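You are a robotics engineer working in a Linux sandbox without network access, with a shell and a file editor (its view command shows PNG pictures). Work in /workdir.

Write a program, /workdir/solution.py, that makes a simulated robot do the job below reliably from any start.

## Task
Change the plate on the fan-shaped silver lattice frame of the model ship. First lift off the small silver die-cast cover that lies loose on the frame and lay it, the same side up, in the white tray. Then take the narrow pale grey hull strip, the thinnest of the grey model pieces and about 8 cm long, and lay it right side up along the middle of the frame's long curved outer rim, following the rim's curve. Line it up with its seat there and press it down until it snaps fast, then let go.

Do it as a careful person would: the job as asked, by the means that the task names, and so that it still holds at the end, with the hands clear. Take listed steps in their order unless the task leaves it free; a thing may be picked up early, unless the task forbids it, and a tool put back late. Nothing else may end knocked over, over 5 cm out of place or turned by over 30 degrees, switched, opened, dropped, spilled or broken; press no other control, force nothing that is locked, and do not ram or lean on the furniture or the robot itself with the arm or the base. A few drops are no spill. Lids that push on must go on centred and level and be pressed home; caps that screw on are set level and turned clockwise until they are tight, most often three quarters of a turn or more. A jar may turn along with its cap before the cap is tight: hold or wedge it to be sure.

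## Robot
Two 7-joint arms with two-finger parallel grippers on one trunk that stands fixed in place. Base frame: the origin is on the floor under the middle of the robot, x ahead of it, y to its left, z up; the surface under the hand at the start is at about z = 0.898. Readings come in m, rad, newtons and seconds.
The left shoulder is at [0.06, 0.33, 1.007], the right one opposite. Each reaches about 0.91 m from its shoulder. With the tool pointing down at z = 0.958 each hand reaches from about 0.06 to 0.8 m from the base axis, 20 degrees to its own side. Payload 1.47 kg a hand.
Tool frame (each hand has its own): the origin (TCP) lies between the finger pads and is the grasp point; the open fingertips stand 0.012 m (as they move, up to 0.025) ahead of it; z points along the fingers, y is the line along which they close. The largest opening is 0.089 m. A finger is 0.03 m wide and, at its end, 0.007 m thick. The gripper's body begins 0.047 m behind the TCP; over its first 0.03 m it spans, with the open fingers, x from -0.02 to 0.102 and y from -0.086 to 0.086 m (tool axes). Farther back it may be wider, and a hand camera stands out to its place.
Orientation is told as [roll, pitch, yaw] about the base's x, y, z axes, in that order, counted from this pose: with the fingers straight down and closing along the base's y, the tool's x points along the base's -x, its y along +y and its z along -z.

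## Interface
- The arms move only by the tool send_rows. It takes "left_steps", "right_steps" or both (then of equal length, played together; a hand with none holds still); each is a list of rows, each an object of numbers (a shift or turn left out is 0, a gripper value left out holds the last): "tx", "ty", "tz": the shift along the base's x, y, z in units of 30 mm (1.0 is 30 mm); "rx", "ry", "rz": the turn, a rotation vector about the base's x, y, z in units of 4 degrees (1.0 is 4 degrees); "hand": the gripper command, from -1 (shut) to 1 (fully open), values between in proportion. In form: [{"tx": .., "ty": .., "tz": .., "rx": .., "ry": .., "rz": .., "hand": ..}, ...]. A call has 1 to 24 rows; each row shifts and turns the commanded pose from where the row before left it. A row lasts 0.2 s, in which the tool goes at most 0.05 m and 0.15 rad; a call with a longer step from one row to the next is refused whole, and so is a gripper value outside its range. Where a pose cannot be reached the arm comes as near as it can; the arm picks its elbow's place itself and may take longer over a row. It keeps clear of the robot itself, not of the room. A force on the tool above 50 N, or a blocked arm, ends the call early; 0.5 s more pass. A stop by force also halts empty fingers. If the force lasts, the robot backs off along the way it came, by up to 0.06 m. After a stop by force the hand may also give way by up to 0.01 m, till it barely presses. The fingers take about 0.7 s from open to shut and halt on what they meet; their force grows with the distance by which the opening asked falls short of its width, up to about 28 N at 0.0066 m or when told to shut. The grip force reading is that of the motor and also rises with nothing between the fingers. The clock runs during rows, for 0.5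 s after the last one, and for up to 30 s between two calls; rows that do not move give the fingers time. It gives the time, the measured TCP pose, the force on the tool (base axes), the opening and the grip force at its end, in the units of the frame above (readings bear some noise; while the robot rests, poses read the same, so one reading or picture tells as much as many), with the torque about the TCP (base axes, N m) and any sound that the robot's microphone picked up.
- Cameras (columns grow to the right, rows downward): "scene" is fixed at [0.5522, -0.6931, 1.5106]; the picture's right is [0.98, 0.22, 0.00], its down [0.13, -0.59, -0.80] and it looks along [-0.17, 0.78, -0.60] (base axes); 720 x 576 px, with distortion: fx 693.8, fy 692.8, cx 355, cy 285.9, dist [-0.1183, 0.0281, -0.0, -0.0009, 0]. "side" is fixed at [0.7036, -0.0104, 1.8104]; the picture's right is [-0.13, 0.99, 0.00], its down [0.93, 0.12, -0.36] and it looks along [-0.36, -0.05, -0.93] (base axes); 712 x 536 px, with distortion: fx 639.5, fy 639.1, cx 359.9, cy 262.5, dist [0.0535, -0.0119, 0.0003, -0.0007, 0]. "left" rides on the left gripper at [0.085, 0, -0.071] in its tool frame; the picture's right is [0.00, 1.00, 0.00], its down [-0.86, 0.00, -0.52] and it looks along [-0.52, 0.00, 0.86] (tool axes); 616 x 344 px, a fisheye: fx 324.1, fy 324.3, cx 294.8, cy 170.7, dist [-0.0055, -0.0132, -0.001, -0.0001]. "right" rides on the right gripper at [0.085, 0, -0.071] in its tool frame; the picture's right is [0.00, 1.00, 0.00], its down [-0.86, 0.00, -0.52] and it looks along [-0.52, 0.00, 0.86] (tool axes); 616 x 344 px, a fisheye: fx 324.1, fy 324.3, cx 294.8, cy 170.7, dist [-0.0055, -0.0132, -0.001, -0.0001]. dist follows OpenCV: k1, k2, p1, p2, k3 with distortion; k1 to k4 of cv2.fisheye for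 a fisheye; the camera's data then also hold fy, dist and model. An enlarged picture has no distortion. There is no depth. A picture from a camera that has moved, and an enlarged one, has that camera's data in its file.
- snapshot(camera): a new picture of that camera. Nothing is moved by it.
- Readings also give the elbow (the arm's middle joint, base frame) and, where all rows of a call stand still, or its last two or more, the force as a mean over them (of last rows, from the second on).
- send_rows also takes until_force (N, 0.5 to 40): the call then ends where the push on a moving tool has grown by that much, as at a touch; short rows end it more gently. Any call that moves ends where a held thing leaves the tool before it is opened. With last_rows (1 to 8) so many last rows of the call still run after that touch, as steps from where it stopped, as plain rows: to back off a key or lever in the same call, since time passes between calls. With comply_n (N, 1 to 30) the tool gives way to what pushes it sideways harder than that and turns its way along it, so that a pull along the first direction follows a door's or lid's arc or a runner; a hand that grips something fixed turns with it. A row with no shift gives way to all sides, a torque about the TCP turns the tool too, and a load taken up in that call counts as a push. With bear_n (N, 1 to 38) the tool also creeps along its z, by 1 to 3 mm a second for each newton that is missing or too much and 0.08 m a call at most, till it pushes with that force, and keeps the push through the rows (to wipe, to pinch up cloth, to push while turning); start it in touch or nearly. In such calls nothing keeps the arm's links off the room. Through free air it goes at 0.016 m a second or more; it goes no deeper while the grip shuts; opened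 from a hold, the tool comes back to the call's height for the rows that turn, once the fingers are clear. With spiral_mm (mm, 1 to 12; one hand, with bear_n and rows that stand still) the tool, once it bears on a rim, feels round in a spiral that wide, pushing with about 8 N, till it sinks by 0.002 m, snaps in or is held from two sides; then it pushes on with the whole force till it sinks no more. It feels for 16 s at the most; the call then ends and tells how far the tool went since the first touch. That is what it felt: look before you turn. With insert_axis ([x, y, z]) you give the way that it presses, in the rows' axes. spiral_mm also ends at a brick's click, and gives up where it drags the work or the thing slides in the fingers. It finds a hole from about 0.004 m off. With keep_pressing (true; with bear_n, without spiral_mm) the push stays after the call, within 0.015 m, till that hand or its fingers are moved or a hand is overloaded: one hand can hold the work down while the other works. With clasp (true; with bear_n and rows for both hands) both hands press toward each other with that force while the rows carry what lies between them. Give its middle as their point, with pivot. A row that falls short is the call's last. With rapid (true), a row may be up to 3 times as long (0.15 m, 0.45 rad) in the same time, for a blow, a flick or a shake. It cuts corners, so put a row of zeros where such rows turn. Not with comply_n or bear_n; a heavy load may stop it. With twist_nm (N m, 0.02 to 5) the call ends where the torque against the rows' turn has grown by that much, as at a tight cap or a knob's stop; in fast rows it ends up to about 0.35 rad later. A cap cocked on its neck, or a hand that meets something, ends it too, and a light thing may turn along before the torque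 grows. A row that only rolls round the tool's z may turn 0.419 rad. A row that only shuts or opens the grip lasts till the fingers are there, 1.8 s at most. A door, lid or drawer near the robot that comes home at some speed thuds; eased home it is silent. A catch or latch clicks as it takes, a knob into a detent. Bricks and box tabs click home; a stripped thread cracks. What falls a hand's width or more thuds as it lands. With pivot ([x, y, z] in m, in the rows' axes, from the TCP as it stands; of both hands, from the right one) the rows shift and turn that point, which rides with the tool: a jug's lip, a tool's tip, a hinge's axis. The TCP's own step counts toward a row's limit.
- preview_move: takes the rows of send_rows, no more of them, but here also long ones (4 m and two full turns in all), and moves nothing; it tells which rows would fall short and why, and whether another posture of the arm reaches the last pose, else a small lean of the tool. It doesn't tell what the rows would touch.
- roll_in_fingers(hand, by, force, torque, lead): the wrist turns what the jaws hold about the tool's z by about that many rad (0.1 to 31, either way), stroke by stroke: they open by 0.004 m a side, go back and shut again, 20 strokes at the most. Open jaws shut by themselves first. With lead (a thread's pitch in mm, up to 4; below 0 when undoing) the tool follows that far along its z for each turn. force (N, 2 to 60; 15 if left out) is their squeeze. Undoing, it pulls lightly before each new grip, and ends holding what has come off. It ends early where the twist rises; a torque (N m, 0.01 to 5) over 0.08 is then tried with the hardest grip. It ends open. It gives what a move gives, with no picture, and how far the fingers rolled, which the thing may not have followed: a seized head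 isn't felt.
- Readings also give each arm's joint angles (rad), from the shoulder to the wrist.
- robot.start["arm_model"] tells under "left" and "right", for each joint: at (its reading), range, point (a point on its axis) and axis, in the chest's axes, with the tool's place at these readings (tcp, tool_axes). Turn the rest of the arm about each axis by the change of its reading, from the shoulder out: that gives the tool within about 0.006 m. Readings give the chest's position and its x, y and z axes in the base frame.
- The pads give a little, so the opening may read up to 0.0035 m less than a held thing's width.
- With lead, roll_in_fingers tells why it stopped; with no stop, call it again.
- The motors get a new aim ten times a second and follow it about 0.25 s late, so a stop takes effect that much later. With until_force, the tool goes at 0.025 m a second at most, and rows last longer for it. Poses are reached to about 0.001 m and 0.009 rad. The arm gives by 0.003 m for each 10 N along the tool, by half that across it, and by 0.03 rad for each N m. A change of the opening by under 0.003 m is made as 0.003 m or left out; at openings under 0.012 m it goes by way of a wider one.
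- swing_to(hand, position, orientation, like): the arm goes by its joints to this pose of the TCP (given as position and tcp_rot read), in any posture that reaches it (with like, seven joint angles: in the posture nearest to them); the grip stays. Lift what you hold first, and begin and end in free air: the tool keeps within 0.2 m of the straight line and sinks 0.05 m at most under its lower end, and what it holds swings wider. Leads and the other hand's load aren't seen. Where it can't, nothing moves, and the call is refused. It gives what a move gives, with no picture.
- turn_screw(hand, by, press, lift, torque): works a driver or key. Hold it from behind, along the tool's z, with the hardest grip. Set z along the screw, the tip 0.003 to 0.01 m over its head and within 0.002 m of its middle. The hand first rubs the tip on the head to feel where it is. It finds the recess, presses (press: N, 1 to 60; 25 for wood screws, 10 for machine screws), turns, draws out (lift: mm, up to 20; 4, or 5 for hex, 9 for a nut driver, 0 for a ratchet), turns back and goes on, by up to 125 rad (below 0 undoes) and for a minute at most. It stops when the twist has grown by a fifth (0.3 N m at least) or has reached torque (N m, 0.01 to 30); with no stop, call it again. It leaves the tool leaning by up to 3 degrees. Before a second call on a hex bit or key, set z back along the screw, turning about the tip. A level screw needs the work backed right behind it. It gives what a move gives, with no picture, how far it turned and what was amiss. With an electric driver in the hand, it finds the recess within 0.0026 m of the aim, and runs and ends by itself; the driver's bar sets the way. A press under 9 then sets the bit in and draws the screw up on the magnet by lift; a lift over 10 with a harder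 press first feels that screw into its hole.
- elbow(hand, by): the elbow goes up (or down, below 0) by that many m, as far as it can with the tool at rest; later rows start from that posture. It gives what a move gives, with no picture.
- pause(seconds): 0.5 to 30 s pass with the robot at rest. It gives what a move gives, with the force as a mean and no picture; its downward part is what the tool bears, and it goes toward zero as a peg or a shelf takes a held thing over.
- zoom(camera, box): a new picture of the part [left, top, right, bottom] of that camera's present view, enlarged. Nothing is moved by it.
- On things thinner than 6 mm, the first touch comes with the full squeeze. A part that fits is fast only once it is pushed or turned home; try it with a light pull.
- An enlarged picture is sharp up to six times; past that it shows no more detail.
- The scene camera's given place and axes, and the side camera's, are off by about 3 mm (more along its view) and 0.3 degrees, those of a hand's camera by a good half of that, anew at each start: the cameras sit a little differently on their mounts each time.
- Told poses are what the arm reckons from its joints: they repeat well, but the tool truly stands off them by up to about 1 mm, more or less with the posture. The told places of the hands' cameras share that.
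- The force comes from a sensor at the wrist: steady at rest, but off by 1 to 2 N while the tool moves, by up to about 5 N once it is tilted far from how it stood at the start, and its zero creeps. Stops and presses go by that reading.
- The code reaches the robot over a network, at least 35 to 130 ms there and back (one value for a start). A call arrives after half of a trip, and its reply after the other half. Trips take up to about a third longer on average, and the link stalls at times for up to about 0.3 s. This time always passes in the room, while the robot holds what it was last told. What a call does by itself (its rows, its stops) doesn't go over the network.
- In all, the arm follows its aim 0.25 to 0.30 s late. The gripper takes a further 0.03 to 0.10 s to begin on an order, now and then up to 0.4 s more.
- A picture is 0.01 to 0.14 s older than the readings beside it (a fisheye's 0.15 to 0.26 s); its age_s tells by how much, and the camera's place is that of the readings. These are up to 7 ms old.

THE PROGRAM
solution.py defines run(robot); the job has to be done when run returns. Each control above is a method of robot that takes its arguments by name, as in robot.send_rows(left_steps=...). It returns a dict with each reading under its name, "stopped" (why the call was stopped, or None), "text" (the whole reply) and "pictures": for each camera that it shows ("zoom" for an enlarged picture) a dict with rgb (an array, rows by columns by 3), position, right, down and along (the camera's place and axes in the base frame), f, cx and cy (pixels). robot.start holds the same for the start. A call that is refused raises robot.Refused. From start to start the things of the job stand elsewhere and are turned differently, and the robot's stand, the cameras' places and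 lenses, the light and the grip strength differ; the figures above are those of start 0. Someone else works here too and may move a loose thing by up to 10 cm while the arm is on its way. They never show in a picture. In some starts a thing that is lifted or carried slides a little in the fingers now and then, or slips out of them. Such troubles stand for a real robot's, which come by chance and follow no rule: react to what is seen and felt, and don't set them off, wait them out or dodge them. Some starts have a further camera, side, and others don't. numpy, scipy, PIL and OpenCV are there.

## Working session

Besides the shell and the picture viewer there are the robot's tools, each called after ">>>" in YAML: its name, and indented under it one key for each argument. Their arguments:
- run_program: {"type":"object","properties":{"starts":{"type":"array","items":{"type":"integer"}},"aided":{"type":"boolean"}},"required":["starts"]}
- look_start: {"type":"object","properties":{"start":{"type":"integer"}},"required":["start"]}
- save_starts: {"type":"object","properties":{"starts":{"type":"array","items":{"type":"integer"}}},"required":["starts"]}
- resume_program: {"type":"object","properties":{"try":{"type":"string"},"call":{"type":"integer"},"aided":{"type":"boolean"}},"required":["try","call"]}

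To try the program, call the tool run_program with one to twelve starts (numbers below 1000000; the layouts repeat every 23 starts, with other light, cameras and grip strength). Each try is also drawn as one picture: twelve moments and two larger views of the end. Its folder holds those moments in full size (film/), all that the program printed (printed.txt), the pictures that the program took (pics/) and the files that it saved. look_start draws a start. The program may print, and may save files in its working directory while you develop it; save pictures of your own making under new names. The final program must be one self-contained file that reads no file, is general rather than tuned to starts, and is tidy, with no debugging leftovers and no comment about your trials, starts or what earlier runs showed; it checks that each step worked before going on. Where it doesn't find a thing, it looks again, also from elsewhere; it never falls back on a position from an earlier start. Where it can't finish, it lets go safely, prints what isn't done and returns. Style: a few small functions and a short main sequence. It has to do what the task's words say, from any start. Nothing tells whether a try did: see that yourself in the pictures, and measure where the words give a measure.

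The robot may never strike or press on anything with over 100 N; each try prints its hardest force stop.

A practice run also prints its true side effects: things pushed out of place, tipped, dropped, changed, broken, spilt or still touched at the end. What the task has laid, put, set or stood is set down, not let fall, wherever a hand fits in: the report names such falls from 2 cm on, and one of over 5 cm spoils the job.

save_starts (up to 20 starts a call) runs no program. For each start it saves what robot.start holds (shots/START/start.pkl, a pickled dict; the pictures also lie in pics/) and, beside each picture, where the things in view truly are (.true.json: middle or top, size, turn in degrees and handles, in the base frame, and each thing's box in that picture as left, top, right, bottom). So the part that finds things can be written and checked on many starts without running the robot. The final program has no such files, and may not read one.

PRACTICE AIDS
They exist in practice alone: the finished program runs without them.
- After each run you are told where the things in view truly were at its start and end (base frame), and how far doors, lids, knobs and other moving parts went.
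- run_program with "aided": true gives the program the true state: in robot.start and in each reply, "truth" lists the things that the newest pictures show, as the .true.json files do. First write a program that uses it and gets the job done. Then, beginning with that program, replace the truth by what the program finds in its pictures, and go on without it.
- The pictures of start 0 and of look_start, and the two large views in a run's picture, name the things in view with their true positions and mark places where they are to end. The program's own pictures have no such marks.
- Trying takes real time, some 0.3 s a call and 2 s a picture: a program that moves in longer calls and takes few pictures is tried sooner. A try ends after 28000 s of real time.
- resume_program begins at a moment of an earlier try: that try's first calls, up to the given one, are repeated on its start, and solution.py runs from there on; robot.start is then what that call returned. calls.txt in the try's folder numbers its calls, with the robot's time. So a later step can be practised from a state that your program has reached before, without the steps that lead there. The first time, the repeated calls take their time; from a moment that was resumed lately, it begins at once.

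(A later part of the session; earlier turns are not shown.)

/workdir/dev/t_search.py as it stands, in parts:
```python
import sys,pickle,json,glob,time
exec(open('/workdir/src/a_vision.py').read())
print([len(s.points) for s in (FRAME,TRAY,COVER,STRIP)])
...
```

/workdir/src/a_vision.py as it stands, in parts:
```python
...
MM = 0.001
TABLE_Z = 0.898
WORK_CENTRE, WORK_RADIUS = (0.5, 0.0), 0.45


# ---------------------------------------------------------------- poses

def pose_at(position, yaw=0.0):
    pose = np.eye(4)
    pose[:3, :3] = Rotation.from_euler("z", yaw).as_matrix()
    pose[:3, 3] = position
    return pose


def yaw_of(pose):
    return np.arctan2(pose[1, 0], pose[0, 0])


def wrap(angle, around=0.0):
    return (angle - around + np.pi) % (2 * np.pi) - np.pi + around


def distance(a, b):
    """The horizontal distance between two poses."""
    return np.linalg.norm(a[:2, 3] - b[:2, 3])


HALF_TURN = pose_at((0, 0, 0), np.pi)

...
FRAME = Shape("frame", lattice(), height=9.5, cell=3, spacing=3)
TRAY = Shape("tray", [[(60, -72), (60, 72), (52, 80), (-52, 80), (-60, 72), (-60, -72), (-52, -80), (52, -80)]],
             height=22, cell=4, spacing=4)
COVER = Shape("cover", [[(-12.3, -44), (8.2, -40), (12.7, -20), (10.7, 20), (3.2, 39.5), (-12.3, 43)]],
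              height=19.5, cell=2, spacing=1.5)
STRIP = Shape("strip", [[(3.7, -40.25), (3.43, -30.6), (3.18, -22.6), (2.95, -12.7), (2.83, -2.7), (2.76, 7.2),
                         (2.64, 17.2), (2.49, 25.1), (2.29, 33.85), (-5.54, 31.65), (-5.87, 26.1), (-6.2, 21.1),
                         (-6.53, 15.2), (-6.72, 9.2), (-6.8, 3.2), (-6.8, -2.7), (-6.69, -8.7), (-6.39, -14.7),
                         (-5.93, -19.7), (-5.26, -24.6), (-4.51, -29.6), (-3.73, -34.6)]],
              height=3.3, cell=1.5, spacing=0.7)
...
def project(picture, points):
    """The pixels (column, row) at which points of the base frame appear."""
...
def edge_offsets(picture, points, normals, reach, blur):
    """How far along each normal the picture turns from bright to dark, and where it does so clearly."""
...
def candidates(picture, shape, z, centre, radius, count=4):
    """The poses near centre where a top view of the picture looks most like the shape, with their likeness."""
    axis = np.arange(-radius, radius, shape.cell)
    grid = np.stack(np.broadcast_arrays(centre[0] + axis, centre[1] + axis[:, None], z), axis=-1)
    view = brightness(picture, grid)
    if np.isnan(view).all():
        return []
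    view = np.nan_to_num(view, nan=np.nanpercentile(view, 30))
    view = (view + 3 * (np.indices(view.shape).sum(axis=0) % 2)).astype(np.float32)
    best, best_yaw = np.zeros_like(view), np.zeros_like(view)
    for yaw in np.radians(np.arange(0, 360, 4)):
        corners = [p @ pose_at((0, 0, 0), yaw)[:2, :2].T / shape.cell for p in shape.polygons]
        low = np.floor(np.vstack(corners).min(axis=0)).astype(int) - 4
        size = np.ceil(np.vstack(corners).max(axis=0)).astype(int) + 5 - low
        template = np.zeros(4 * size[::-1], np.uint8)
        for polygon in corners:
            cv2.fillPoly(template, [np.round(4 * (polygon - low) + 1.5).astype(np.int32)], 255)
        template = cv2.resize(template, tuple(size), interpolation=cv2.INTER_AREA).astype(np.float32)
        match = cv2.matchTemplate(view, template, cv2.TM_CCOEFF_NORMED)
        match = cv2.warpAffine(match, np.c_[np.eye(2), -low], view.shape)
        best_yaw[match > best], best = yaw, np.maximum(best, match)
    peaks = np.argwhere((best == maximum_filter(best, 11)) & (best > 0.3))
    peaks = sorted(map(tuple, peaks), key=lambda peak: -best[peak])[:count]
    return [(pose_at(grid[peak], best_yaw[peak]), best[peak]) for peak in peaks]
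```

```bash
cd /workdir && cat >> src/a_vision.py <<'E'


def find(picture, shape, z, centre=WORK_CENTRE, radius=WORK_RADIUS):
    """The best pose of the shape in the picture, and a score from 0 to 1."""
    best = None, 0.0
    for guess, likeness in candidates(picture, shape, z, centre, radius):
        for turned in (guess, guess @ HALF_TURN):
            pose, share = fit(picture, shape, turned, 3 * shape.cell, lift=2 * MM, tilt=0.005)
            if likeness * share > best[1]:
                best = pose, likeness * share
    return best
E
cat > src/b_arm.py <<'E'


# ---------------------------------------------------------------- the robot

class Unfinished(Exception):
    """The job can't be carried on."""


class Arm:
    """One arm. Its pose is the TCP's, counted from the fingers pointing down and closing along y."""

    def __init__(self, robot, side, pictures):
        self.robot, self.side, self.pictures, self.reply = robot, side, pictures, robot.start
        self.sign = 1 if side == "left" else -1
        self.mid_yaw = 2.4 * self.sign
        self.shoulder = np.add(robot.start["chest position"], robot.start["arm_model"][side]["point"][0])

    def read(self, name):
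        return np.array(self.reply[f"{self.side}_{name}"])

    @property
    def pose(self):
        pose = pose_at(self.read("position"))
        pose[:3, :3] = Rotation.from_euler("xyz", self.read("tcp_rot")).as_matrix()
        return pose

    def stretch(self, pose):
        return np.linalg.norm(pose[:2, 3] - self.shoulder[:2])

    def send(self, rows, **options):
        self.pictures.clear()
        self.reply = self.robot.send_rows(**{f"{self.side}_steps": rows}, **options)
        return self.reply["stopped"]

    def open(self, width):
        self.send([{"hand": float(np.clip(2 * width / FULL_OPENING - 1, -1, 1))}])
        return self.read("opening")

    def move(self, target, step=40 * MM, **options):
        """Goes straight to a pose, turning the wrist within its range. Returns why it stopped, if it did."""
        ends = self.pose, target
        yaws = [wrap(yaw_of(end), self.mid_yaw) for end in ends]
        leans = [Rotation.from_matrix((end @ pose_at((0, 0, 0), -yaw))[:3, :3]).as_rotvec()
                 for end, yaw in zip(ends, yaws)]
        shift = target[:3, 3] - ends[0][:3, 3]
        turn = abs(yaws[1] - yaws[0]) + np.linalg.norm(leans[1] - leans[0])
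        count = 1 + int(max(np.linalg.norm(shift) / step, turn / 0.13))
        path = (Rotation.from_rotvec(np.linspace(*leans, count + 1))
                * Rotation.from_euler("z", np.linspace(*yaws, count + 1)))
        rows = [dict(zip(("tx", "ty", "tz", "rx", "ry", "rz"), map(float, [*shift / count / 0.03, *turn / 4])))
                for turn in (path[1:] * path[:-1].inv()).as_rotvec(degrees=True)]
        for first in range(0, count, 24):
            if self.send(rows[first:first + 24], **options):
                break
        return self.reply["stopped"]

    def settle(self, target, tolerance=0.6 * MM, step=40 * MM):
        """Moves to a pose and corrects what is left. Tells whether the hand got there."""
        for _ in range(4):
            stopped = self.move(target, step)
            miss = np.linalg.norm(target[:3, 3] - self.pose[:3, 3])
            if stopped or miss < tolerance:
                break
        return not stopped and miss < tolerance + 1 * MM

    def rise(self, z, step=40 * MM):
        if self.pose[2, 3] < z - 1 * MM:
            self.move(at_height(self.pose, z), step)

    def touch_down(self, lowest):
        """Sinks till it meets something, twice over to be sure, or down to lowest. Tells whether it met anything."""
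        last = np.inf
        while last - self.pose[2, 3] > 0.7 * MM:
            last = self.pose[2, 3]
            drop = min(last - lowest, 24 * MM)
            rows = 1 + int(drop / (1.01 * MM))
            self.send([{"tz": float(-drop / rows / 0.03)}] * rows, until_force=2.5)
            if self.pose[2, 3] < lowest + 0.7 * MM:
                return False
        return True

    def zoom(self, point, half):
        """An enlarged picture from the hand's camera, half pixels to either side of a point."""
        view = self.robot.start["pictures"][self.side]
        start = Arm(self.robot, self.side, {}).pose
        column, row = project(view, (start @ np.linalg.inv(self.pose) @ [*point, 1])[:3])
        height, width = view["rgb"].shape[:2]
        column, row = np.clip(column, half, width - half), np.clip(row, half / 2, height - half / 2)
        box = [int(column - half), int(row - half / 2), int(column + half), int(row + half / 2)]
        return self.robot.zoom(camera=self.side, box=box)["pictures"]["zoom"]

    def park(self):
        self.rise(TABLE_Z + 0.12)
        home = pose_at((0.36, 0.36 * self.sign, TABLE_Z + 0.25))
        if distance(self.pose, home) > 0.01:
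            self.move(home)
E
python3 - <<'E'
import re
p='/workdir/src/a_vision.py'; s=open(p).read()
s=s.replace('''def yaw_of(pose):''','''def at_height(pose, z):
    return pose_at((0, 0, z - pose[2, 3])) @ pose


def yaw_of(pose):''')
s=s.replace('''WORK_CENTRE, WORK_RADIUS = (0.5, 0.0), 0.45
''','''WORK_CENTRE, WORK_RADIUS = (0.5, 0.0), 0.45
FULL_OPENING = 0.0887
FINGER_LENGTH = 0.025        # from the TCP to the tips of nearly shut fingers
UPRIGHT_REACH = 0.675        # from the shoulder, with the fingers straight down
''')
s=s.replace('''HALF_TURN = pose_at((0, 0, 0), np.pi)''','''def level(pose):
    return pose_at(pose[:3, 3], yaw_of(pose))


QUARTER_TURN, HALF_TURN = pose_at((0, 0, 0), np.pi / 2), pose_at((0, 0, 0), np.pi)''')
open(p,'w').write(s)
E
cat > src/c_task.py <<'E'


class Bench:
    """The two arms and the cameras, and the ways of finding things with them."""

    def __init__(self, robot):
        self.robot, self.cameras = robot, list(robot.start["pictures"])
        self.pictures = dict(robot.start["pictures"])
        self.arms = [Arm(robot, side, self.pictures) for side in ("left", "right")]

    def look(self, camera):
        if camera not in self.pictures:
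            self.pictures[camera] = self.robot.snapshot(camera=camera)["pictures"][camera]
        return self.pictures[camera]

    def search(self, shape):
        """The shape's pose from the camera that shows it best, or None."""
        pose, score = max((find(self.look(c), shape, TABLE_Z + shape.height) for c in self.cameras),
                          key=lambda found: found[1])
        return level(pose) if score > 0.55 else None

    def locate(self, shape):
        """Searches for the shape, if need be also with the arms out of the way and from other places."""
        pose = self.search(shape)
        for place in (None, (0.4, 0.05), (0.52, -0.1), (0.4, 0.25), (0.3, -0.1)):
            if pose is not None:
                return pose
            for arm in self.arms:
                arm.park()
            if place:
                view = pose_at((*place, TABLE_Z + 0.22))
                self.nearer_arm(view).move(view)
            pose = self.search(shape)
        if pose is None:
            raise Unfinished(f"the {shape.name} is nowhere to be seen")
        return pose

    def nearer_arm(self, *poses):
        """The arm that best reaches all of these poses; the other one is moved out of its way."""
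        near, far = sorted(self.arms, key=lambda arm: max(map(arm.stretch, poses)))
        far.park()
        return near

    def inspect(self, arm, shape, pose):
        """Hovers over a thing and measures it from close by, following it if it has been moved.

        Returns its pose, or None if it isn't in view.
        """
        z = pose[2, 3]
        for _ in range(4):
            hover = at_height(grip_pose(arm, pose), z + 0.055)
            arm.rise(hover[2, 3])
            arm.move(hover)
            seen, score = find(arm.zoom(pose[:3, 3], 130), shape, z, pose[:2, 3], 0.075)
            if score > 0.55 and distance(seen, pose) < 12 * MM:
                return seen
            if score <= 0.55:
                seen, score = find(self.look(arm.side), shape, z, pose[:2, 3], 0.17)
            if score <= 0.55:
                return None
            pose = seen
        return None


def grip_pose(arm, pose):
    """The upright hand pose that grips a thing across its width, with the wrist nearer the middle of its range."""
    return pose_at(pose[:3, 3], wrap(2 * yaw_of(pose) + np.pi, 2 * arm.sign * 2.0) / 2)


# ---------------------------------------------------------------- the cover

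def pick_cover(bench, arm, cover):
    """Grips the cover and lifts it. Returns the hand's height above the cover's foot, or None."""
    arm.open(44 * MM)
    cover = bench.inspect(arm, COVER, cover)
    if cover is None:
        return None
    foot = cover[2, 3] - COVER_THICKNESS
    arm.settle(at_height(grip_pose(arm, cover), cover[2, 3] + FINGER_LENGTH + 6 * MM), 1.5 * MM)
    if arm.touch_down(foot + FINGER_LENGTH - 4 * MM):
        arm.move(at_height(arm.pose, arm.pose[2, 3] + 2 * MM))
    arm.open(0)
    grip_height = arm.pose[2, 3] - foot
    arm.rise(TABLE_Z + TRAY.height + 8 * MM + grip_height, 6 * MM)
    return grip_height if arm.read("opening") > 15 * MM else None


def over_tray(arm, tray):
    """The hand's pose over the tray at its present height, leaning outward if the tray is far off."""
    hand = at_height(grip_pose(arm, tray), arm.pose[2, 3])
    outward = np.append(hand[:2, 3] - arm.shoulder[:2], 0) / arm.stretch(hand)
    hand[:3, 3] -= outward * np.clip(arm.stretch(hand) - UPRIGHT_REACH, 0, 12 * MM)
    lean = np.clip((arm.stretch(hand) - UPRIGHT_REACH) / 0.24, 0, 0.45)
    hand[:3, :3] = Rotation.from_rotvec(lean * np.cross(outward, (0, 0, 1))).as_matrix() @ hand[:3, :3]
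    hand[:2, 3] += FINGER_LENGTH * hand[:2, 2]
    hand[2, 3] += 30 * MM * lean
    return hand


def lay_cover(bench, arm, tray, grip_height):
    """Carries the cover to the tray and sets it down on its floor. Tells whether that was done."""
    carry = arm.pose[2, 3]
    for _ in range(4):
        arm.move(at_height(arm.pose, carry), 6 * MM) if arm.pose[2, 3] < carry - 2 * MM else None
        arm.move(over_tray(arm, tray), 20 * MM)
        if arm.read("opening") < 15 * MM:
            return False
        seen, share = fit(bench.look(arm.side), TRAY, tray, 15 * MM)
        if share < 0.3:
            tray = bench.search(TRAY)
            continue
        arm.touch_down(TABLE_Z + grip_height - 3 * MM)
        arm.open(36 * MM)
        arm.rise(TABLE_Z + 0.09, 15 * MM)
        return True


def move_cover(bench):
    cover, tray = bench.locate(COVER), bench.locate(TRAY)
    arm = bench.nearer_arm(cover, tray)
    grip_height = pick_cover(bench, arm, cover)
    if grip_height is None:
        raise Unfinished("no cover")
    lay_cover(bench, arm, tray, grip_height)
    bench.look(arm.side)


# ---------------------------------------------------------------- the strip

COVER_THICKNESS = 11 * MM
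SEAT = pose_at((-2.9 * MM, 1.9 * MM, 3.0 * MM))


def pick_strip(bench, arm, strip):
    """Grips the strip by its long edges and lifts it. Returns its pose in the hand, or None."""
    arm.open(24 * MM)
    strip = bench.inspect(arm, STRIP, strip)
    if strip is None:
        return None
    middle = strip @ pose_at((-2 * MM, 0, 0))
    arm.settle(at_height(grip_pose(arm, middle), strip[2, 3] + FINGER_LENGTH + 5 * MM), 1 * MM)
    arm.touch_down(strip[2, 3] + FINGER_LENGTH - 12 * MM)
    arm.send([{"tz": -0.6 * MM / 0.03}])
    arm.open(6 * MM)
    held = np.linalg.inv(arm.pose) @ strip
    arm.rise(arm.pose[2, 3] + 19 * MM, 4 * MM)
    return held if arm.read("opening") > 8.5 * MM else None


def seat_strip(bench, arm, frame, held):
    carry = arm.pose[2, 3]
    for _ in range(2):
        view = at_height(level(frame @ pose_at((-27 * MM, 0, 0)) @ SEAT @ np.linalg.inv(held)), carry)
        arm.move(view, 20 * MM)
        seen, share = fit(bench.look(arm.side), FRAME, frame, 12 * MM, lift=4 * MM, tilt=0.005)
        frame, shifted = seen, distance(seen, frame)
        if shifted < 4 * MM:
            break
    picture = arm.zoom((arm.pose @ held)[:3, 3], 130)
    frame, share = fit(picture, FRAME, frame, 1.5 * MM, lift=0.1 * MM, tilt=0.001)
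    strip, share = fit(picture, STRIP, arm.pose @ held, 5 * MM, lift=2 * MM, tilt=0.003)
    held = np.linalg.inv(arm.pose) @ strip
    goal = level(frame @ SEAT @ np.linalg.inv(held))
    arm.move(at_height(goal, goal[2, 3] + 6 * MM), 20 * MM)
    arm.settle(at_height(goal, goal[2, 3] + 4.5 * MM), 0.3 * MM)
    arm.touch_down(goal[2, 3] - 3 * MM)
    arm.send([{}] * 5, bear_n=14)
    if "snap" not in str(arm.reply.get("heard")):
        arm.send([{}] * 2, bear_n=14, spiral_mm=2)
    bench.look(arm.side)
    arm.zoom((arm.pose @ held)[:3, 3], 130)
    arm.open(18 * MM)
    arm.rise(carry, 6 * MM)
    arm.open(44 * MM)
    bench.look(arm.side)
    arm.zoom((frame @ SEAT)[:3, 3], 130)


def mount_strip(bench):
    strip, frame = bench.locate(STRIP), bench.locate(FRAME)
    arm = bench.nearer_arm(strip, frame)
    held = pick_strip(bench, arm, strip)
    if held is None:
        raise Unfinished("no strip")
    seat_strip(bench, arm, frame, held)


def run(robot):
    bench = Bench(robot)
    try:
        move_cover(bench)
        mount_strip(bench)
    except Unfinished as trouble:
        print("Not done:", trouble)
    for arm in bench.arms:
        arm.park()
E
cat > dev/tail.py <<'E'


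# ======================================================== dev logging
import sys as _sys
def _fmt(p):
    return 'None' if p is None else '(%.1f %.1f %.1f | %.2f %.2f %.2f)' % (*(p[:3,3]*1000), *Rotation.from_matrix(p[:3,:3]).as_euler('xyz',degrees=True))
_N=[0]; _SEEN={}
class _Spy:
    def __init__(s, r): s.r=r; s.start=r.start; s.Refused=r.Refused; s.tr(r.start)
    def tr(s, r):
        for t in r.get('truth', []):
            if t['name'] in ('narrow hull strip','die-cast hull cover','metal ship frame','parts tray'):
                v=(t.get('centre',t.get('top')),t.get('yaw'),t.get('tilt'))
                if _SEEN.get(t['name'])!=v: _SEEN[t['name']]=v; print('      TRUE',t['name'],v)
    def __getattr__(s, name):
        def call(**kw):
            r=getattr(s.r,name)(**kw); _N[0]+=1
            who=[f.f_code.co_name for f in (_sys._getframe(i) for i in range(1,4))]
            if name=='send_rows':
                side='left' if 'left_steps' in kw else 'right'
                o={k:v for k,v in kw.items() if not k.endswith('_steps')}
                print('%3d %5.1f %s %s n=%d %s p=%s rot=%s F=%s op=%.1f g=%.0f %s %s'%(_N[0],r['clock'],side[0].upper(),'<'.join(who[1:]),len(kw[side+'_steps']),o or '',
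                    np.round(np.array(r[side+'_position'])*1000,1).tolist(),np.round(np.degrees(r[side+'_tcp_rot']),1).tolist(),r[side+'_contact_force'],r[side+'_opening']*1000,r[side+'_grip_force'],
                    ('STOP '+r['stopped'][11:90]) if r['stopped'] else '',{k:v for k,v in r.items() if 'heard' in k or 'went' in k or 'short' in k} or ''))
            else: print('%3d %5.1f %s %s'%(_N[0],r['clock'],name,kw))
            s.tr(r)
            return r
        return call
_fit,_find,_run=fit,find,run
def fit(picture, shape, guess, *a, **k):
    r=_fit(picture, shape, guess, *a, **k)
    if _sys._getframe(1).f_code.co_name not in ('find','<genexpr>','<listcomp>'): print('      fit',shape.name,_fmt(guess),'->',_fmt(r[0]),'%.2f'%r[1])
    return r
def find(picture, shape, *a, **k):
    r=_find(picture, shape, *a, **k); print('      find',shape.name,_fmt(r[0]),'%.2f'%r[1]); return r
def run(robot): _run(_Spy(robot))
E
cat > build.sh <<'E'
#!/bin/sh
cd /workdir
cat src/a_vision.py src/b_arm.py src/c_task.py > src/main.py
if [ "$1" = final ]; then cp src/main.py solution.py; else cat src/main.py dev/tail.py $1 > solution.py; fi
python3 -m py_compile solution.py && wc -l solution.py
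E
chmod +x build.sh; ./build.sh
```

```text
532 solution.py
```

>>> run_program:
  starts: [0]
  aided: true

```text
start 0: the program crashed; ended at 9 s after 4 calls; force stops 0; side effects: none; picture: runs/012_start0/film.png
truly, at the start (base frame, m): die-cast hull cover middle [0.451, -0.101, 0.912], turned -90.0 degrees; parts tray top [0.62, -0.05, 0.903], turned -90.0 degrees; metal ship frame middle [0.42, -0.1, 0.903], turned -90.0 degrees; narrow hull strip middle [0.349, 0.148, 0.899], turned -90.0 degrees; port frame screw middle [0.339, -0.056, 0.913], turned to -0.0 degrees (shut 0.0, open 3240.0); starboard frame screw middle [0.339, -0.144, 0.913], turned to -0.0 degrees (shut 0.0, open 3240.0); tweezers middle [0.596, 0.08, 0.905], turned -21.0 degrees; tweezers leg middle [0.591, 0.088, 0.905], turned to -0.0 degrees (shut 0.0, open 5.0); phone middle [0.595, 0.243, 0.906], turned -96.0 degrees; remote number 9 key middle [0.651, 0.16, 0.917], slid to -0.0 (shut 0.0, open 0.001); remote number 8 key middle [0.654, 0.17, 0.917], slid to -0.0 (shut 0.0, open 0.001); strip of black tape middle [0.549, -0.211, 0.9], turned -90.0 degrees; remote number 6 key middle [0.661, 0.157, 0.917], slid to -0.0 (shut 0.0, open 0.001); remote number 7 key middle [0.657, 0.181, 0.917], slid to -0.0 (shut 0.0, open 0.001); measuring cup middle [0.664, 0.11, 0.916], turned -90.0 degrees; remote number 5 key middle [0.664, 0.167, 0.917], slid to -0.0 (shut 0.0, open 0.001)
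truly, at the end (base frame, m): die-cast hull cover middle [0.451, -0.101, 0.912], turned -90.0 degrees; parts tray top [0.62, -0.05, 0.903], turned -90.0 degrees; metal ship frame middle [0.42, -0.1, 0.903], turned -90.0 degrees; starboard frame screw middle [0.339, -0.144, 0.913], turned to -0.0 degrees (shut 0.0, open 3240.0); port frame screw middle [0.339, -0.056, 0.913], turned to -0.0 degrees (shut 0.0, open 3240.0); strip of black tape middle [0.549, -0.211, 0.9], turned -90.0 degrees; parts tray middle [0.62, -0.05, 0.91], turned -90.0 degrees; nipper handle middle [0.611, -0.227, 0.904], turned to -0.0 degrees (shut 0.0, open 16.0); tweezers middle [0.596, 0.08, 0.905], turned -21.0 degrees; tweezers leg middle [0.591, 0.088, 0.905], turned to -0.0 degrees (shut 0.0, open 5.0); sprue nippers middle [0.657, -0.23, 0.904], turned -106.0 degrees; large deck panel middle [0.715, -0.184, 0.905], turned -18.0 degrees; narrow hull strip middle [0.349, 0.148, 0.899], turned -90.0 degrees; computer mouse middle [0.611, -0.337, 0.918], turned -78.0 degrees; measuring cup middle [0.664, 0.11, 0.916], turned -90.0 degrees; cable clip middle [0.557, 0.355, 0.906], turned -62.0 degrees
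truly, parts that move: port frame screw turns from 0 (shut) to 3240 (open) degrees: -0 at the start, -0 to -0 on the way, -0 at the end; starboard frame screw turns from 0 (shut) to 3240 (open) degrees: -0 at the start, -0 to -0 on the way, -0 at the end; tweezers leg turns from 0 (shut) to 5 (open) degrees: -0 at the start, -0 to -0 on the way, -0 at the end; remote number 9 key slides from 0 (shut) to 1 (open) mm: -0 at the start, -0 to -0 on the way, -0 at the end; remote number 8 key slides from 0 (shut) to 1 (open) mm: -0 at the start, -0 to -0 on the way, -0 at the end; remote number 6 key slides from 0 (shut) to 1 (open) mm: -0 at the start, -0 to -0 on the way, -0 at the end; remote number 7 key slides from 0 (shut) to 1 (open) mm: -0 at the start, -0 to -0 on the way, -0 at the end; remote number 5 key slides from 0 (shut) to 1 (open) mm: -0 at the start, -0 to -0 on the way, -0 at the end
      TRUE die-cast hull cover ([0.451, -0.101, 0.912], -90.0, 0)
      TRUE parts tray ([0.62, -0.05, 0.903], -90.0, None)
      TRUE metal ship frame ([0.42, -0.1, 0.903], -90.0, 0)
      TRUE narrow hull strip ([0.349, 0.148, 0.899], -90.0, 0)
      find cover (451.3 -99.4 916.9 | -0.05 -0.02 0.05) 0.55
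      find cover (451.3 -97.9 917.2 | -0.00 -0.01 0.23) 0.78
      find cover (450.4 -102.6 917.9 | -0.08 0.04 0.14) 0.85
      find cover (448.9 -99.5 917.5 | 0.00 0.02 0.65) 0.44
      find tray (619.8 -51.0 921.5 | 0.04 -0.08 -0.08) 0.82
      find tray (621.4 -50.1 916.4 | -0.09 0.10 -0.59) 0.53
      find tray (711.6 247.7 920.3 | -0.01 -0.02 114.74) 0.28
      find tray (619.0 -49.4 921.6 | -0.01 0.03 0.06) 0.84
  1   4.3 L send<move n=7  p=[359.5, 360.5, 1147.7] rot=[-0.1, 0.0, 0.0] F=[-0.1, -0.1, -0.1] op=88.7 g=0  
  2   5.6 R send<open n=1  p=[361.0, -152.1, 1181.4] rot=[0.0, 0.0, 0.0] F=[0.0, 0.1, 0.0] op=44.5 g=0  
  3   8.9 R send<move n=13  p=[450.8, -102.3, 973.1] rot=[-0.2, 0.1, -89.8] F=[0.3, 0.2, 0.1] op=44.5 g=0  
      TRUE parts tray ([0.62, -0.05, 0.91], -90.0, 0)
Traceback (most recent call last):
  File "solution.py", line 532, in run
    def run(robot): _run(_Spy(robot))
                    ~~~~^^^^^^^^^^^^^
  File "solution.py", line 491, in run
    move_cover(bench)
    ~~~~~~~~~~^^^^^^^
  File "solution.py", line 421, in move_cover
    grip_height = pick_cover(bench, arm, cover)
  File "solution.py", line 375, in pick_cover
    cover = bench.inspect(arm, COVER, cover)
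  File "solution.py", line 354, in inspect
    seen, score = find(arm.zoom(pose[:3, 3], 130), shape, z, pose[:2, 3], 0.075)
                       ~~~~~~~~^^^^^^^^^^^^^^^^^^
  File "solution.py", line 294, in zoom
    return self.robot.zoom(camera=self.side, box=box)["pictures"]["zoom"]
           ~~~~~~~~~~~~~~~^^^^^^^^^^^^^^^^^^^^^^^^^^^
  File "solution.py", line 521, in call
    else: print('%3d %5.1f %s %s'%(_N[0],r['clock'],name,kw))
                                         ~^^^^^^^^^
KeyError: 'clock'
```

```bash
cd /workdir && sed -i "s/else: print('%3d %5.1f %s %s'%(_N\[0\],r\['clock'\],name,kw))/else: print('%3d %s %s'%(_N[0],name,kw))/" dev/tail.py && ./build.sh
```

```text
532 solution.py
```

>>> run_program:
  starts: [0]
  aided: true

```text
start 0: the program ran to its end; ended at 15 s after 7 calls; force stops 0; side effects: none; picture: runs/013_start0/film.png
truly, at the start (base frame, m): die-cast hull cover middle [0.451, -0.101, 0.912], turned -90.0 degrees; parts tray top [0.62, -0.05, 0.903], turned -90.0 degrees; metal ship frame middle [0.42, -0.1, 0.903], turned -90.0 degrees; narrow hull strip middle [0.349, 0.148, 0.899], turned -90.0 degrees; port frame screw middle [0.339, -0.056, 0.913], turned to -0.0 degrees (shut 0.0, open 3240.0); starboard frame screw middle [0.339, -0.144, 0.913], turned to -0.0 degrees (shut 0.0, open 3240.0); tweezers middle [0.596, 0.08, 0.905], turned -21.0 degrees; tweezers leg middle [0.591, 0.088, 0.905], turned to -0.0 degrees (shut 0.0, open 5.0); phone middle [0.595, 0.243, 0.906], turned -96.0 degrees; remote number 9 key middle [0.651, 0.16, 0.917], slid to -0.0 (shut 0.0, open 0.001); remote number 8 key middle [0.654, 0.17, 0.917], slid to -0.0 (shut 0.0, open 0.001); strip of black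 tape middle [0.549, -0.211, 0.9], turned -90.0 degrees; remote number 6 key middle [0.661, 0.157, 0.917], slid to -0.0 (shut 0.0, open 0.001); remote number 7 key middle [0.657, 0.181, 0.917], slid to -0.0 (shut 0.0, open 0.001); measuring cup middle [0.664, 0.11, 0.916], turned -90.0 degrees; remote number 5 key middle [0.664, 0.167, 0.917], slid to -0.0 (shut 0.0, open 0.001)
truly, at the end (base frame, m): die-cast hull cover middle [0.451, -0.101, 0.912], turned -90.0 degrees; parts tray top [0.62, -0.05, 0.903], turned -90.0 degrees; metal ship frame middle [0.42, -0.1, 0.903], turned -90.0 degrees; cable clip middle [0.557, 0.355, 0.906], turned -62.0 degrees; pipette middle [0.543, 0.458, 0.905], turned 8.0 degrees; starboard frame screw middle [0.339, -0.144, 0.913], turned to -0.0 degrees (shut 0.0, open 3240.0); model holder stand middle [0.56, -0.492, 0.93], turned -90.0 degrees; narrow hull strip middle [0.349, 0.148, 0.899], turned -90.0 degrees; mixing cup middle [0.581, 0.44, 0.92], turned -50.0 degrees; work light key middle [0.573, 0.493, 0.936], slid to -0.0 (shut 0.0, open 0.001); white charging plug middle [0.527, 0.519, 0.9], turned 180.0 degrees; lamp remote key middle [0.613, 0.393, 0.922], slid to -0.0 (shut 0.0, open 0.001); computer mouse middle [0.611, -0.337, 0.918], turned -78.0 degrees; strip of black tape middle [0.549, -0.211, 0.9], turned -90.0 degrees; window insert middle [0.599, -0.402, 0.901], turned -19.0 degrees; lamp remote middle [0.614, 0.389, 0.91], turned -99.0 degrees
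truly, parts that move: port frame screw turns from 0 (shut) to 3240 (open) degrees: -0 at the start, -0 to -0 on the way, -0 at the end; starboard frame screw turns from 0 (shut) to 3240 (open) degrees: -0 at the start, -0 to -0 on the way, -0 at the end; tweezers leg turns from 0 (shut) to 5 (open) degrees: -0 at the start, -0 to -0 on the way, -0 at the end; remote number 9 key slides from 0 (shut) to 1 (open) mm: -0 at the start, -0 to -0 on the way, -0 at the end; remote number 8 key slides from 0 (shut) to 1 (open) mm: -0 at the start, -0 to -0 on the way, -0 at the end; remote number 6 key slides from 0 (shut) to 1 (open) mm: -0 at the start, -0 to -0 on the way, -0 at the end; remote number 7 key slides from 0 (shut) to 1 (open) mm: -0 at the start, -0 to -0 on the way, -0 at the end; remote number 5 key slides from 0 (shut) to 1 (open) mm: -0 at the start, -0 to -0 on the way, -0 at the end
      TRUE die-cast hull cover ([0.451, -0.101, 0.912], -90.0, 0)
      TRUE parts tray ([0.62, -0.05, 0.903], -90.0, None)
      TRUE metal ship frame ([0.42, -0.1, 0.903], -90.0, 0)
      TRUE narrow hull strip ([0.349, 0.148, 0.899], -90.0, 0)
      find cover (451.3 -99.4 916.9 | -0.05 -0.02 0.05) 0.55
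      find cover (451.3 -97.9 917.2 | -0.00 -0.01 0.23) 0.78
      find cover (450.4 -102.6 917.9 | -0.08 0.04 0.14) 0.85
      find cover (448.9 -99.5 917.5 | 0.00 0.02 0.65) 0.44
      find tray (619.8 -51.0 921.5 | 0.04 -0.08 -0.08) 0.82
      find tray (621.4 -50.1 916.4 | -0.09 0.10 -0.59) 0.53
      find tray (711.6 247.7 920.3 | -0.01 -0.02 114.74) 0.28
      find tray (619.0 -49.4 921.6 | -0.01 0.03 0.06) 0.84
  1   4.8 L send<move n=7  p=[359.1, 360.5, 1148.2] rot=[-0.2, 0.0, 0.0] F=[0.0, -0.1, -0.1] op=88.7 g=0  
  2   6.1 R send<open n=1  p=[361.0, -152.0, 1181.4] rot=[0.0, 0.0, 0.0] F=[0.0, 0.0, 0.2] op=44.5 g=0  
  3   9.5 R send<move n=13  p=[450.4, -102.8, 973.2] rot=[-0.3, -0.2, -89.8] F=[-0.1, 0.1, 0.0] op=44.5 g=0  
      TRUE parts tray ([0.62, -0.05, 0.91], -90.0, 0)
  4 zoom {'camera': 'right', 'box': [161, 119, 421, 249]}
      TRUE parts tray ([0.62, -0.05, 0.903], -90.0, None)
      TRUE parts tray ([0.62, -0.05, 0.91], -90.0, 0)
      find cover (452.5 -94.6 919.7 | 0.03 0.00 -0.06) 0.43
  5 snapshot {'camera': 'right'}
      TRUE parts tray ([0.62, -0.05, 0.903], -90.0, None)
      TRUE parts tray ([0.62, -0.05, 0.91], -90.0, 0)
      find cover (451.8 -98.4 920.4 | 0.06 0.01 -0.29) 0.25
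Not done: no cover
  6  11.5 R send<move n=2  p=[450.1, -103.1, 1017.8] rot=[0.0, 0.0, -90.0] F=[0.0, 0.1, 0.0] op=44.5 g=0  
      TRUE parts tray ([0.62, -0.05, 0.903], -90.0, None)
      TRUE parts tray ([0.62, -0.05, 0.91], -90.0, 0)
  7  14.8 R send<move n=13  p=[360.5, -360.1, 1148.4] rot=[0.2, -0.1, 0.1] F=[0.2, -0.2, 0.0] op=44.5 g=0  
      TRUE parts tray ([0.62, -0.05, 0.903], -90.0, None)
```

```bash
cd /workdir && ls runs/013_start0/pics; cat > dev/view.py <<'E'
import json,sys,glob,os
exec(open('/workdir/src/main.py').read())
def load(p):
    c=json.load(open(p.replace('.png','.json')))
    for k in ['position','right','down','along','dist']:
        if k in c: c[k]=np.array(c[k])
    c['rgb']=cv2.imread(p)[...,::-1].copy(); return c
def fmt(p):
    return 'None' if p is None else '(%.2f %.2f %.2f | %.2f %.2f %.2f)' % (*(p[:3,3]*1000), *Rotation.from_matrix(p[:3,:3]).as_euler('xyz',degrees=True))
def draw(pic,*pairs,scale=1):
    im=cv2.resize(pic['rgb'][...,::-1].copy(),None,fx=scale,fy=scale,interpolation=cv2.INTER_CUBIC)
    for shape,pose in pairs:
        if pose is None: continue
        P=shape.points@pose[:3,:3].T+pose[:3,3]; N=shape.normals@pose[:3,:3].T
        pixel=np.linalg.norm(pose[:3,3]-pic['position'])/pic['f']; fin=max(1e-3,2.5*pixel)
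        off,clear,seen=edge_offsets(pic,P,N,fin,0.7*pixel)
        for (u,v),o,c in zip(project(pic,P),off,clear):
            if abs(u)<5000 and abs(v)<5000: cv2.circle(im,(int(((u+.5)*scale-.5)*16),int(((v+.5)*scale-.5)*16)),16,(0,255,0) if c and abs(o)<0.3*fin else (0,0,255),-1,cv2.LINE_AA,4)
    return im
def sheet(out,ims,cols):
    H=max(i.shape[0] for i in ims); W=max(i.shape[1] for i in ims); rows=(len(ims)+cols-1)//cols
    M=np.zeros((rows*H,cols*W,3),np.uint8)
    for k,i in enumerate(ims): M[k//cols*H:k//cols*H+i.shape[0],k%cols*W:k%cols*W+i.shape[1]]=i
    cv2.imwrite(out,M)
E
python3 - <<'E'
exec(open('/workdir/dev/view.py').read())
ims=[]
for f in sorted(glob.glob('/workdir/runs/013_start0/pics/00[4-7]*.png')):
    pic=load(f); 
    print(f,[(fmt(p),round(l,2)) for p,l in candidates(pic,COVER,0.9179,(0.45,-0.1),0.075)])
    p,s=find(pic,COVER,0.9179,(0.45,-0.1),0.075); print(fmt(p),s); ims.append(draw(pic,(COVER,p)))
sheet('/workdir/m0.png',ims,2)
E
```

```text
000_left.json
000_left.png
000_right.json
000_right.png
000_scene.json
000_scene.png
000_side.json
000_side.png
005_zoom.json
005_zoom.png
006_right.json
006_right.png
/workdir/runs/013_start0/pics/005_zoom.png [('(451.00 -79.00 917.90 | 0.00 0.00 4.00)', np.float32(0.56)), ('(453.00 -101.00 917.90 | 0.00 0.00 0.00)', np.float32(0.55)), ('(399.00 -91.00 917.90 | 0.00 0.00 -4.00)', np.float32(0.44)), ('(435.00 -51.00 917.90 | 0.00 0.00 -88.00)', np.float32(0.44))]
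(452.52 -94.61 919.66 | 0.03 0.00 -0.07) 0.4385723873325016
/workdir/runs/013_start0/pics/006_right.png [('(451.00 -101.00 917.90 | 0.00 0.00 -4.00)', np.float32(0.53)), ('(449.00 -77.00 917.90 | 0.00 0.00 8.00)', np.float32(0.39)), ('(425.00 -87.00 917.90 | 0.00 0.00 100.00)', np.float32(0.31)), ('(457.00 -151.00 917.90 | 0.00 0.00 -100.00)', np.float32(0.31))]
(451.85 -98.32 921.14 | 0.05 0.01 -0.25) 0.2822689854580423
```

View /workdir/m0.png

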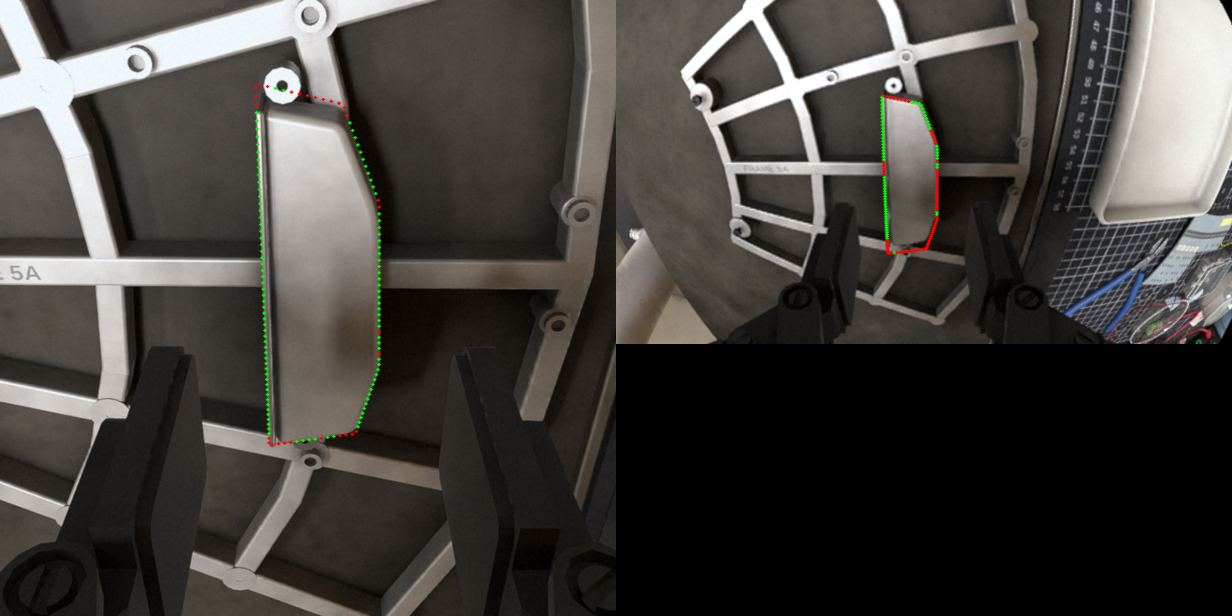

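```bash
cd /workdir && cat > dev/t_trans.py <<'E'
exec(open('/workdir/dev/view.py').read())
import pickle
src=open('/workdir/src/a_vision.py').read()
old=src[src.index('    view = np.nan_to_num(view, nan=np.nanpercentile'):src.index('    best, best_yaw =')]
variants={'lin':old,
 'log':'    dark = np.nanpercentile(view, 30)\n    view = np.log(np.maximum(np.nan_to_num(view) / dark, 0.9))\n    view = (view + 0.05 * (np.indices(view.shape).sum(axis=0) % 2)).astype(np.float32)\n',
 'clip2':'    dark = np.nanpercentile(view, 30)\n    view = np.clip(np.nan_to_num(view) / dark, 1, 2)\n    view = (view + 0.05 * (np.indices(view.shape).sum(axis=0) % 2)).astype(np.float32)\n',
 'clip2.5':'    dark = np.nanpercentile(view, 30)\n    view = np.clip(np.nan_to_num(view) / dark, 1, 2.5)\n    view = (view + 0.05 * (np.indices(view.shape).sum(axis=0) % 2)).astype(np.float32)\n',
 'inv':'    dark = np.nanpercentile(view, 30)\n    view = -dark/np.maximum(np.nan_to_num(view), dark)\n    view = (view + 0.03 * (np.indices(view.shape).sum(axis=0) % 2)).astype(np.float32)\n'}
pics=[load(f) for f in sorted(glob.glob('/workdir/runs/013_start0/pics/00[4-7]*.png'))]+[pickle.load(open('/workdir/runs/011_start0/my_z%02d.pkl'%k,'rb')) for k in (3,7,11,15,17,18)]
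for name,v in variants.items():
    g={}; exec(src.replace(old,v),g); print(name)
    for pic in pics:
        print('   ',' | '.join(('*' if np.hypot(p[0,3]-0.452,p[1,3]+0.102)<0.01 else '')+'%.2f'%l for p,l in g['candidates'](pic,COVER,0.9179,(0.45,-0.1),0.075)))
E
python3 dev/t_trans.py
```

```text
lin
    0.56 | *0.55 | 0.44 | 0.44
    *0.53 | 0.39 | 0.31 | 0.31
    *0.84 | 0.42 | 0.42 | 0.32
    *0.64 | 0.58 | 0.36 | 0.36
    *0.57 | 0.36 | 0.36 | 0.35
    *0.70 | 0.61 | 0.41 | 0.37
    *0.80 | 0.44 | 0.44
    *0.75 | 0.41 | 0.38 | 0.36
log
    0.60 | *0.60 | 0.51 | 0.51
    *0.59 | 0.47 | 0.33 | 0.31
    *0.84 | 0.47 | 0.46 | 0.39
    *0.70 | 0.37 | 0.36 | 0.33
    *0.64 | 0.39 | 0.36 | 0.32
    *0.75 | 0.45 | 0.41 | 0.33
    *0.81 | 0.42 | 0.42 | 0.40
    *0.77 | 0.43 | 0.37 | 0.37
clip2
    *0.59 | 0.55 | 0.54 | 0.54
    *0.61 | 0.34 | 0.30
    *0.81 | 0.49 | 0.45 | 0.43
    *0.70 | 0.37 | 0.36 | 0.34
    *0.67 | 0.42 | 0.36
    *0.73 | 0.49 | 0.42 | 0.34
    *0.81 | 0.40 | 0.39 | 0.38
    *0.76 | 0.42 | 0.38 | 0.36
clip2.5
    *0.65 | 0.61 | 0.56 | 0.53
    *0.65 | 0.36 | 0.30
    *0.82 | 0.46 | 0.44 | 0.40
    *0.73 | 0.38 | 0.37 | 0.33
    *0.70 | 0.44 | 0.39 | 0.31
    *0.77 | 0.48 | 0.41 | 0.35
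    *0.85 | 0.42 | 0.41 | 0.41
    *0.77 | 0.43 | 0.36 | 0.35
inv
    *0.61 | 0.60 | 0.54 | 0.53
    *0.61 | 0.34 | 0.31 | 0.31
    *0.83 | 0.48 | 0.46 | 0.41
    *0.71 | 0.36 | 0.36 | 0.34
    *0.67 | 0.40 | 0.35
    *0.75 | 0.46 | 0.43 | 0.33
    *0.81 | 0.40 | 0.39 | 0.39
    *0.77 | 0.43 | 0.38 | 0.36
```

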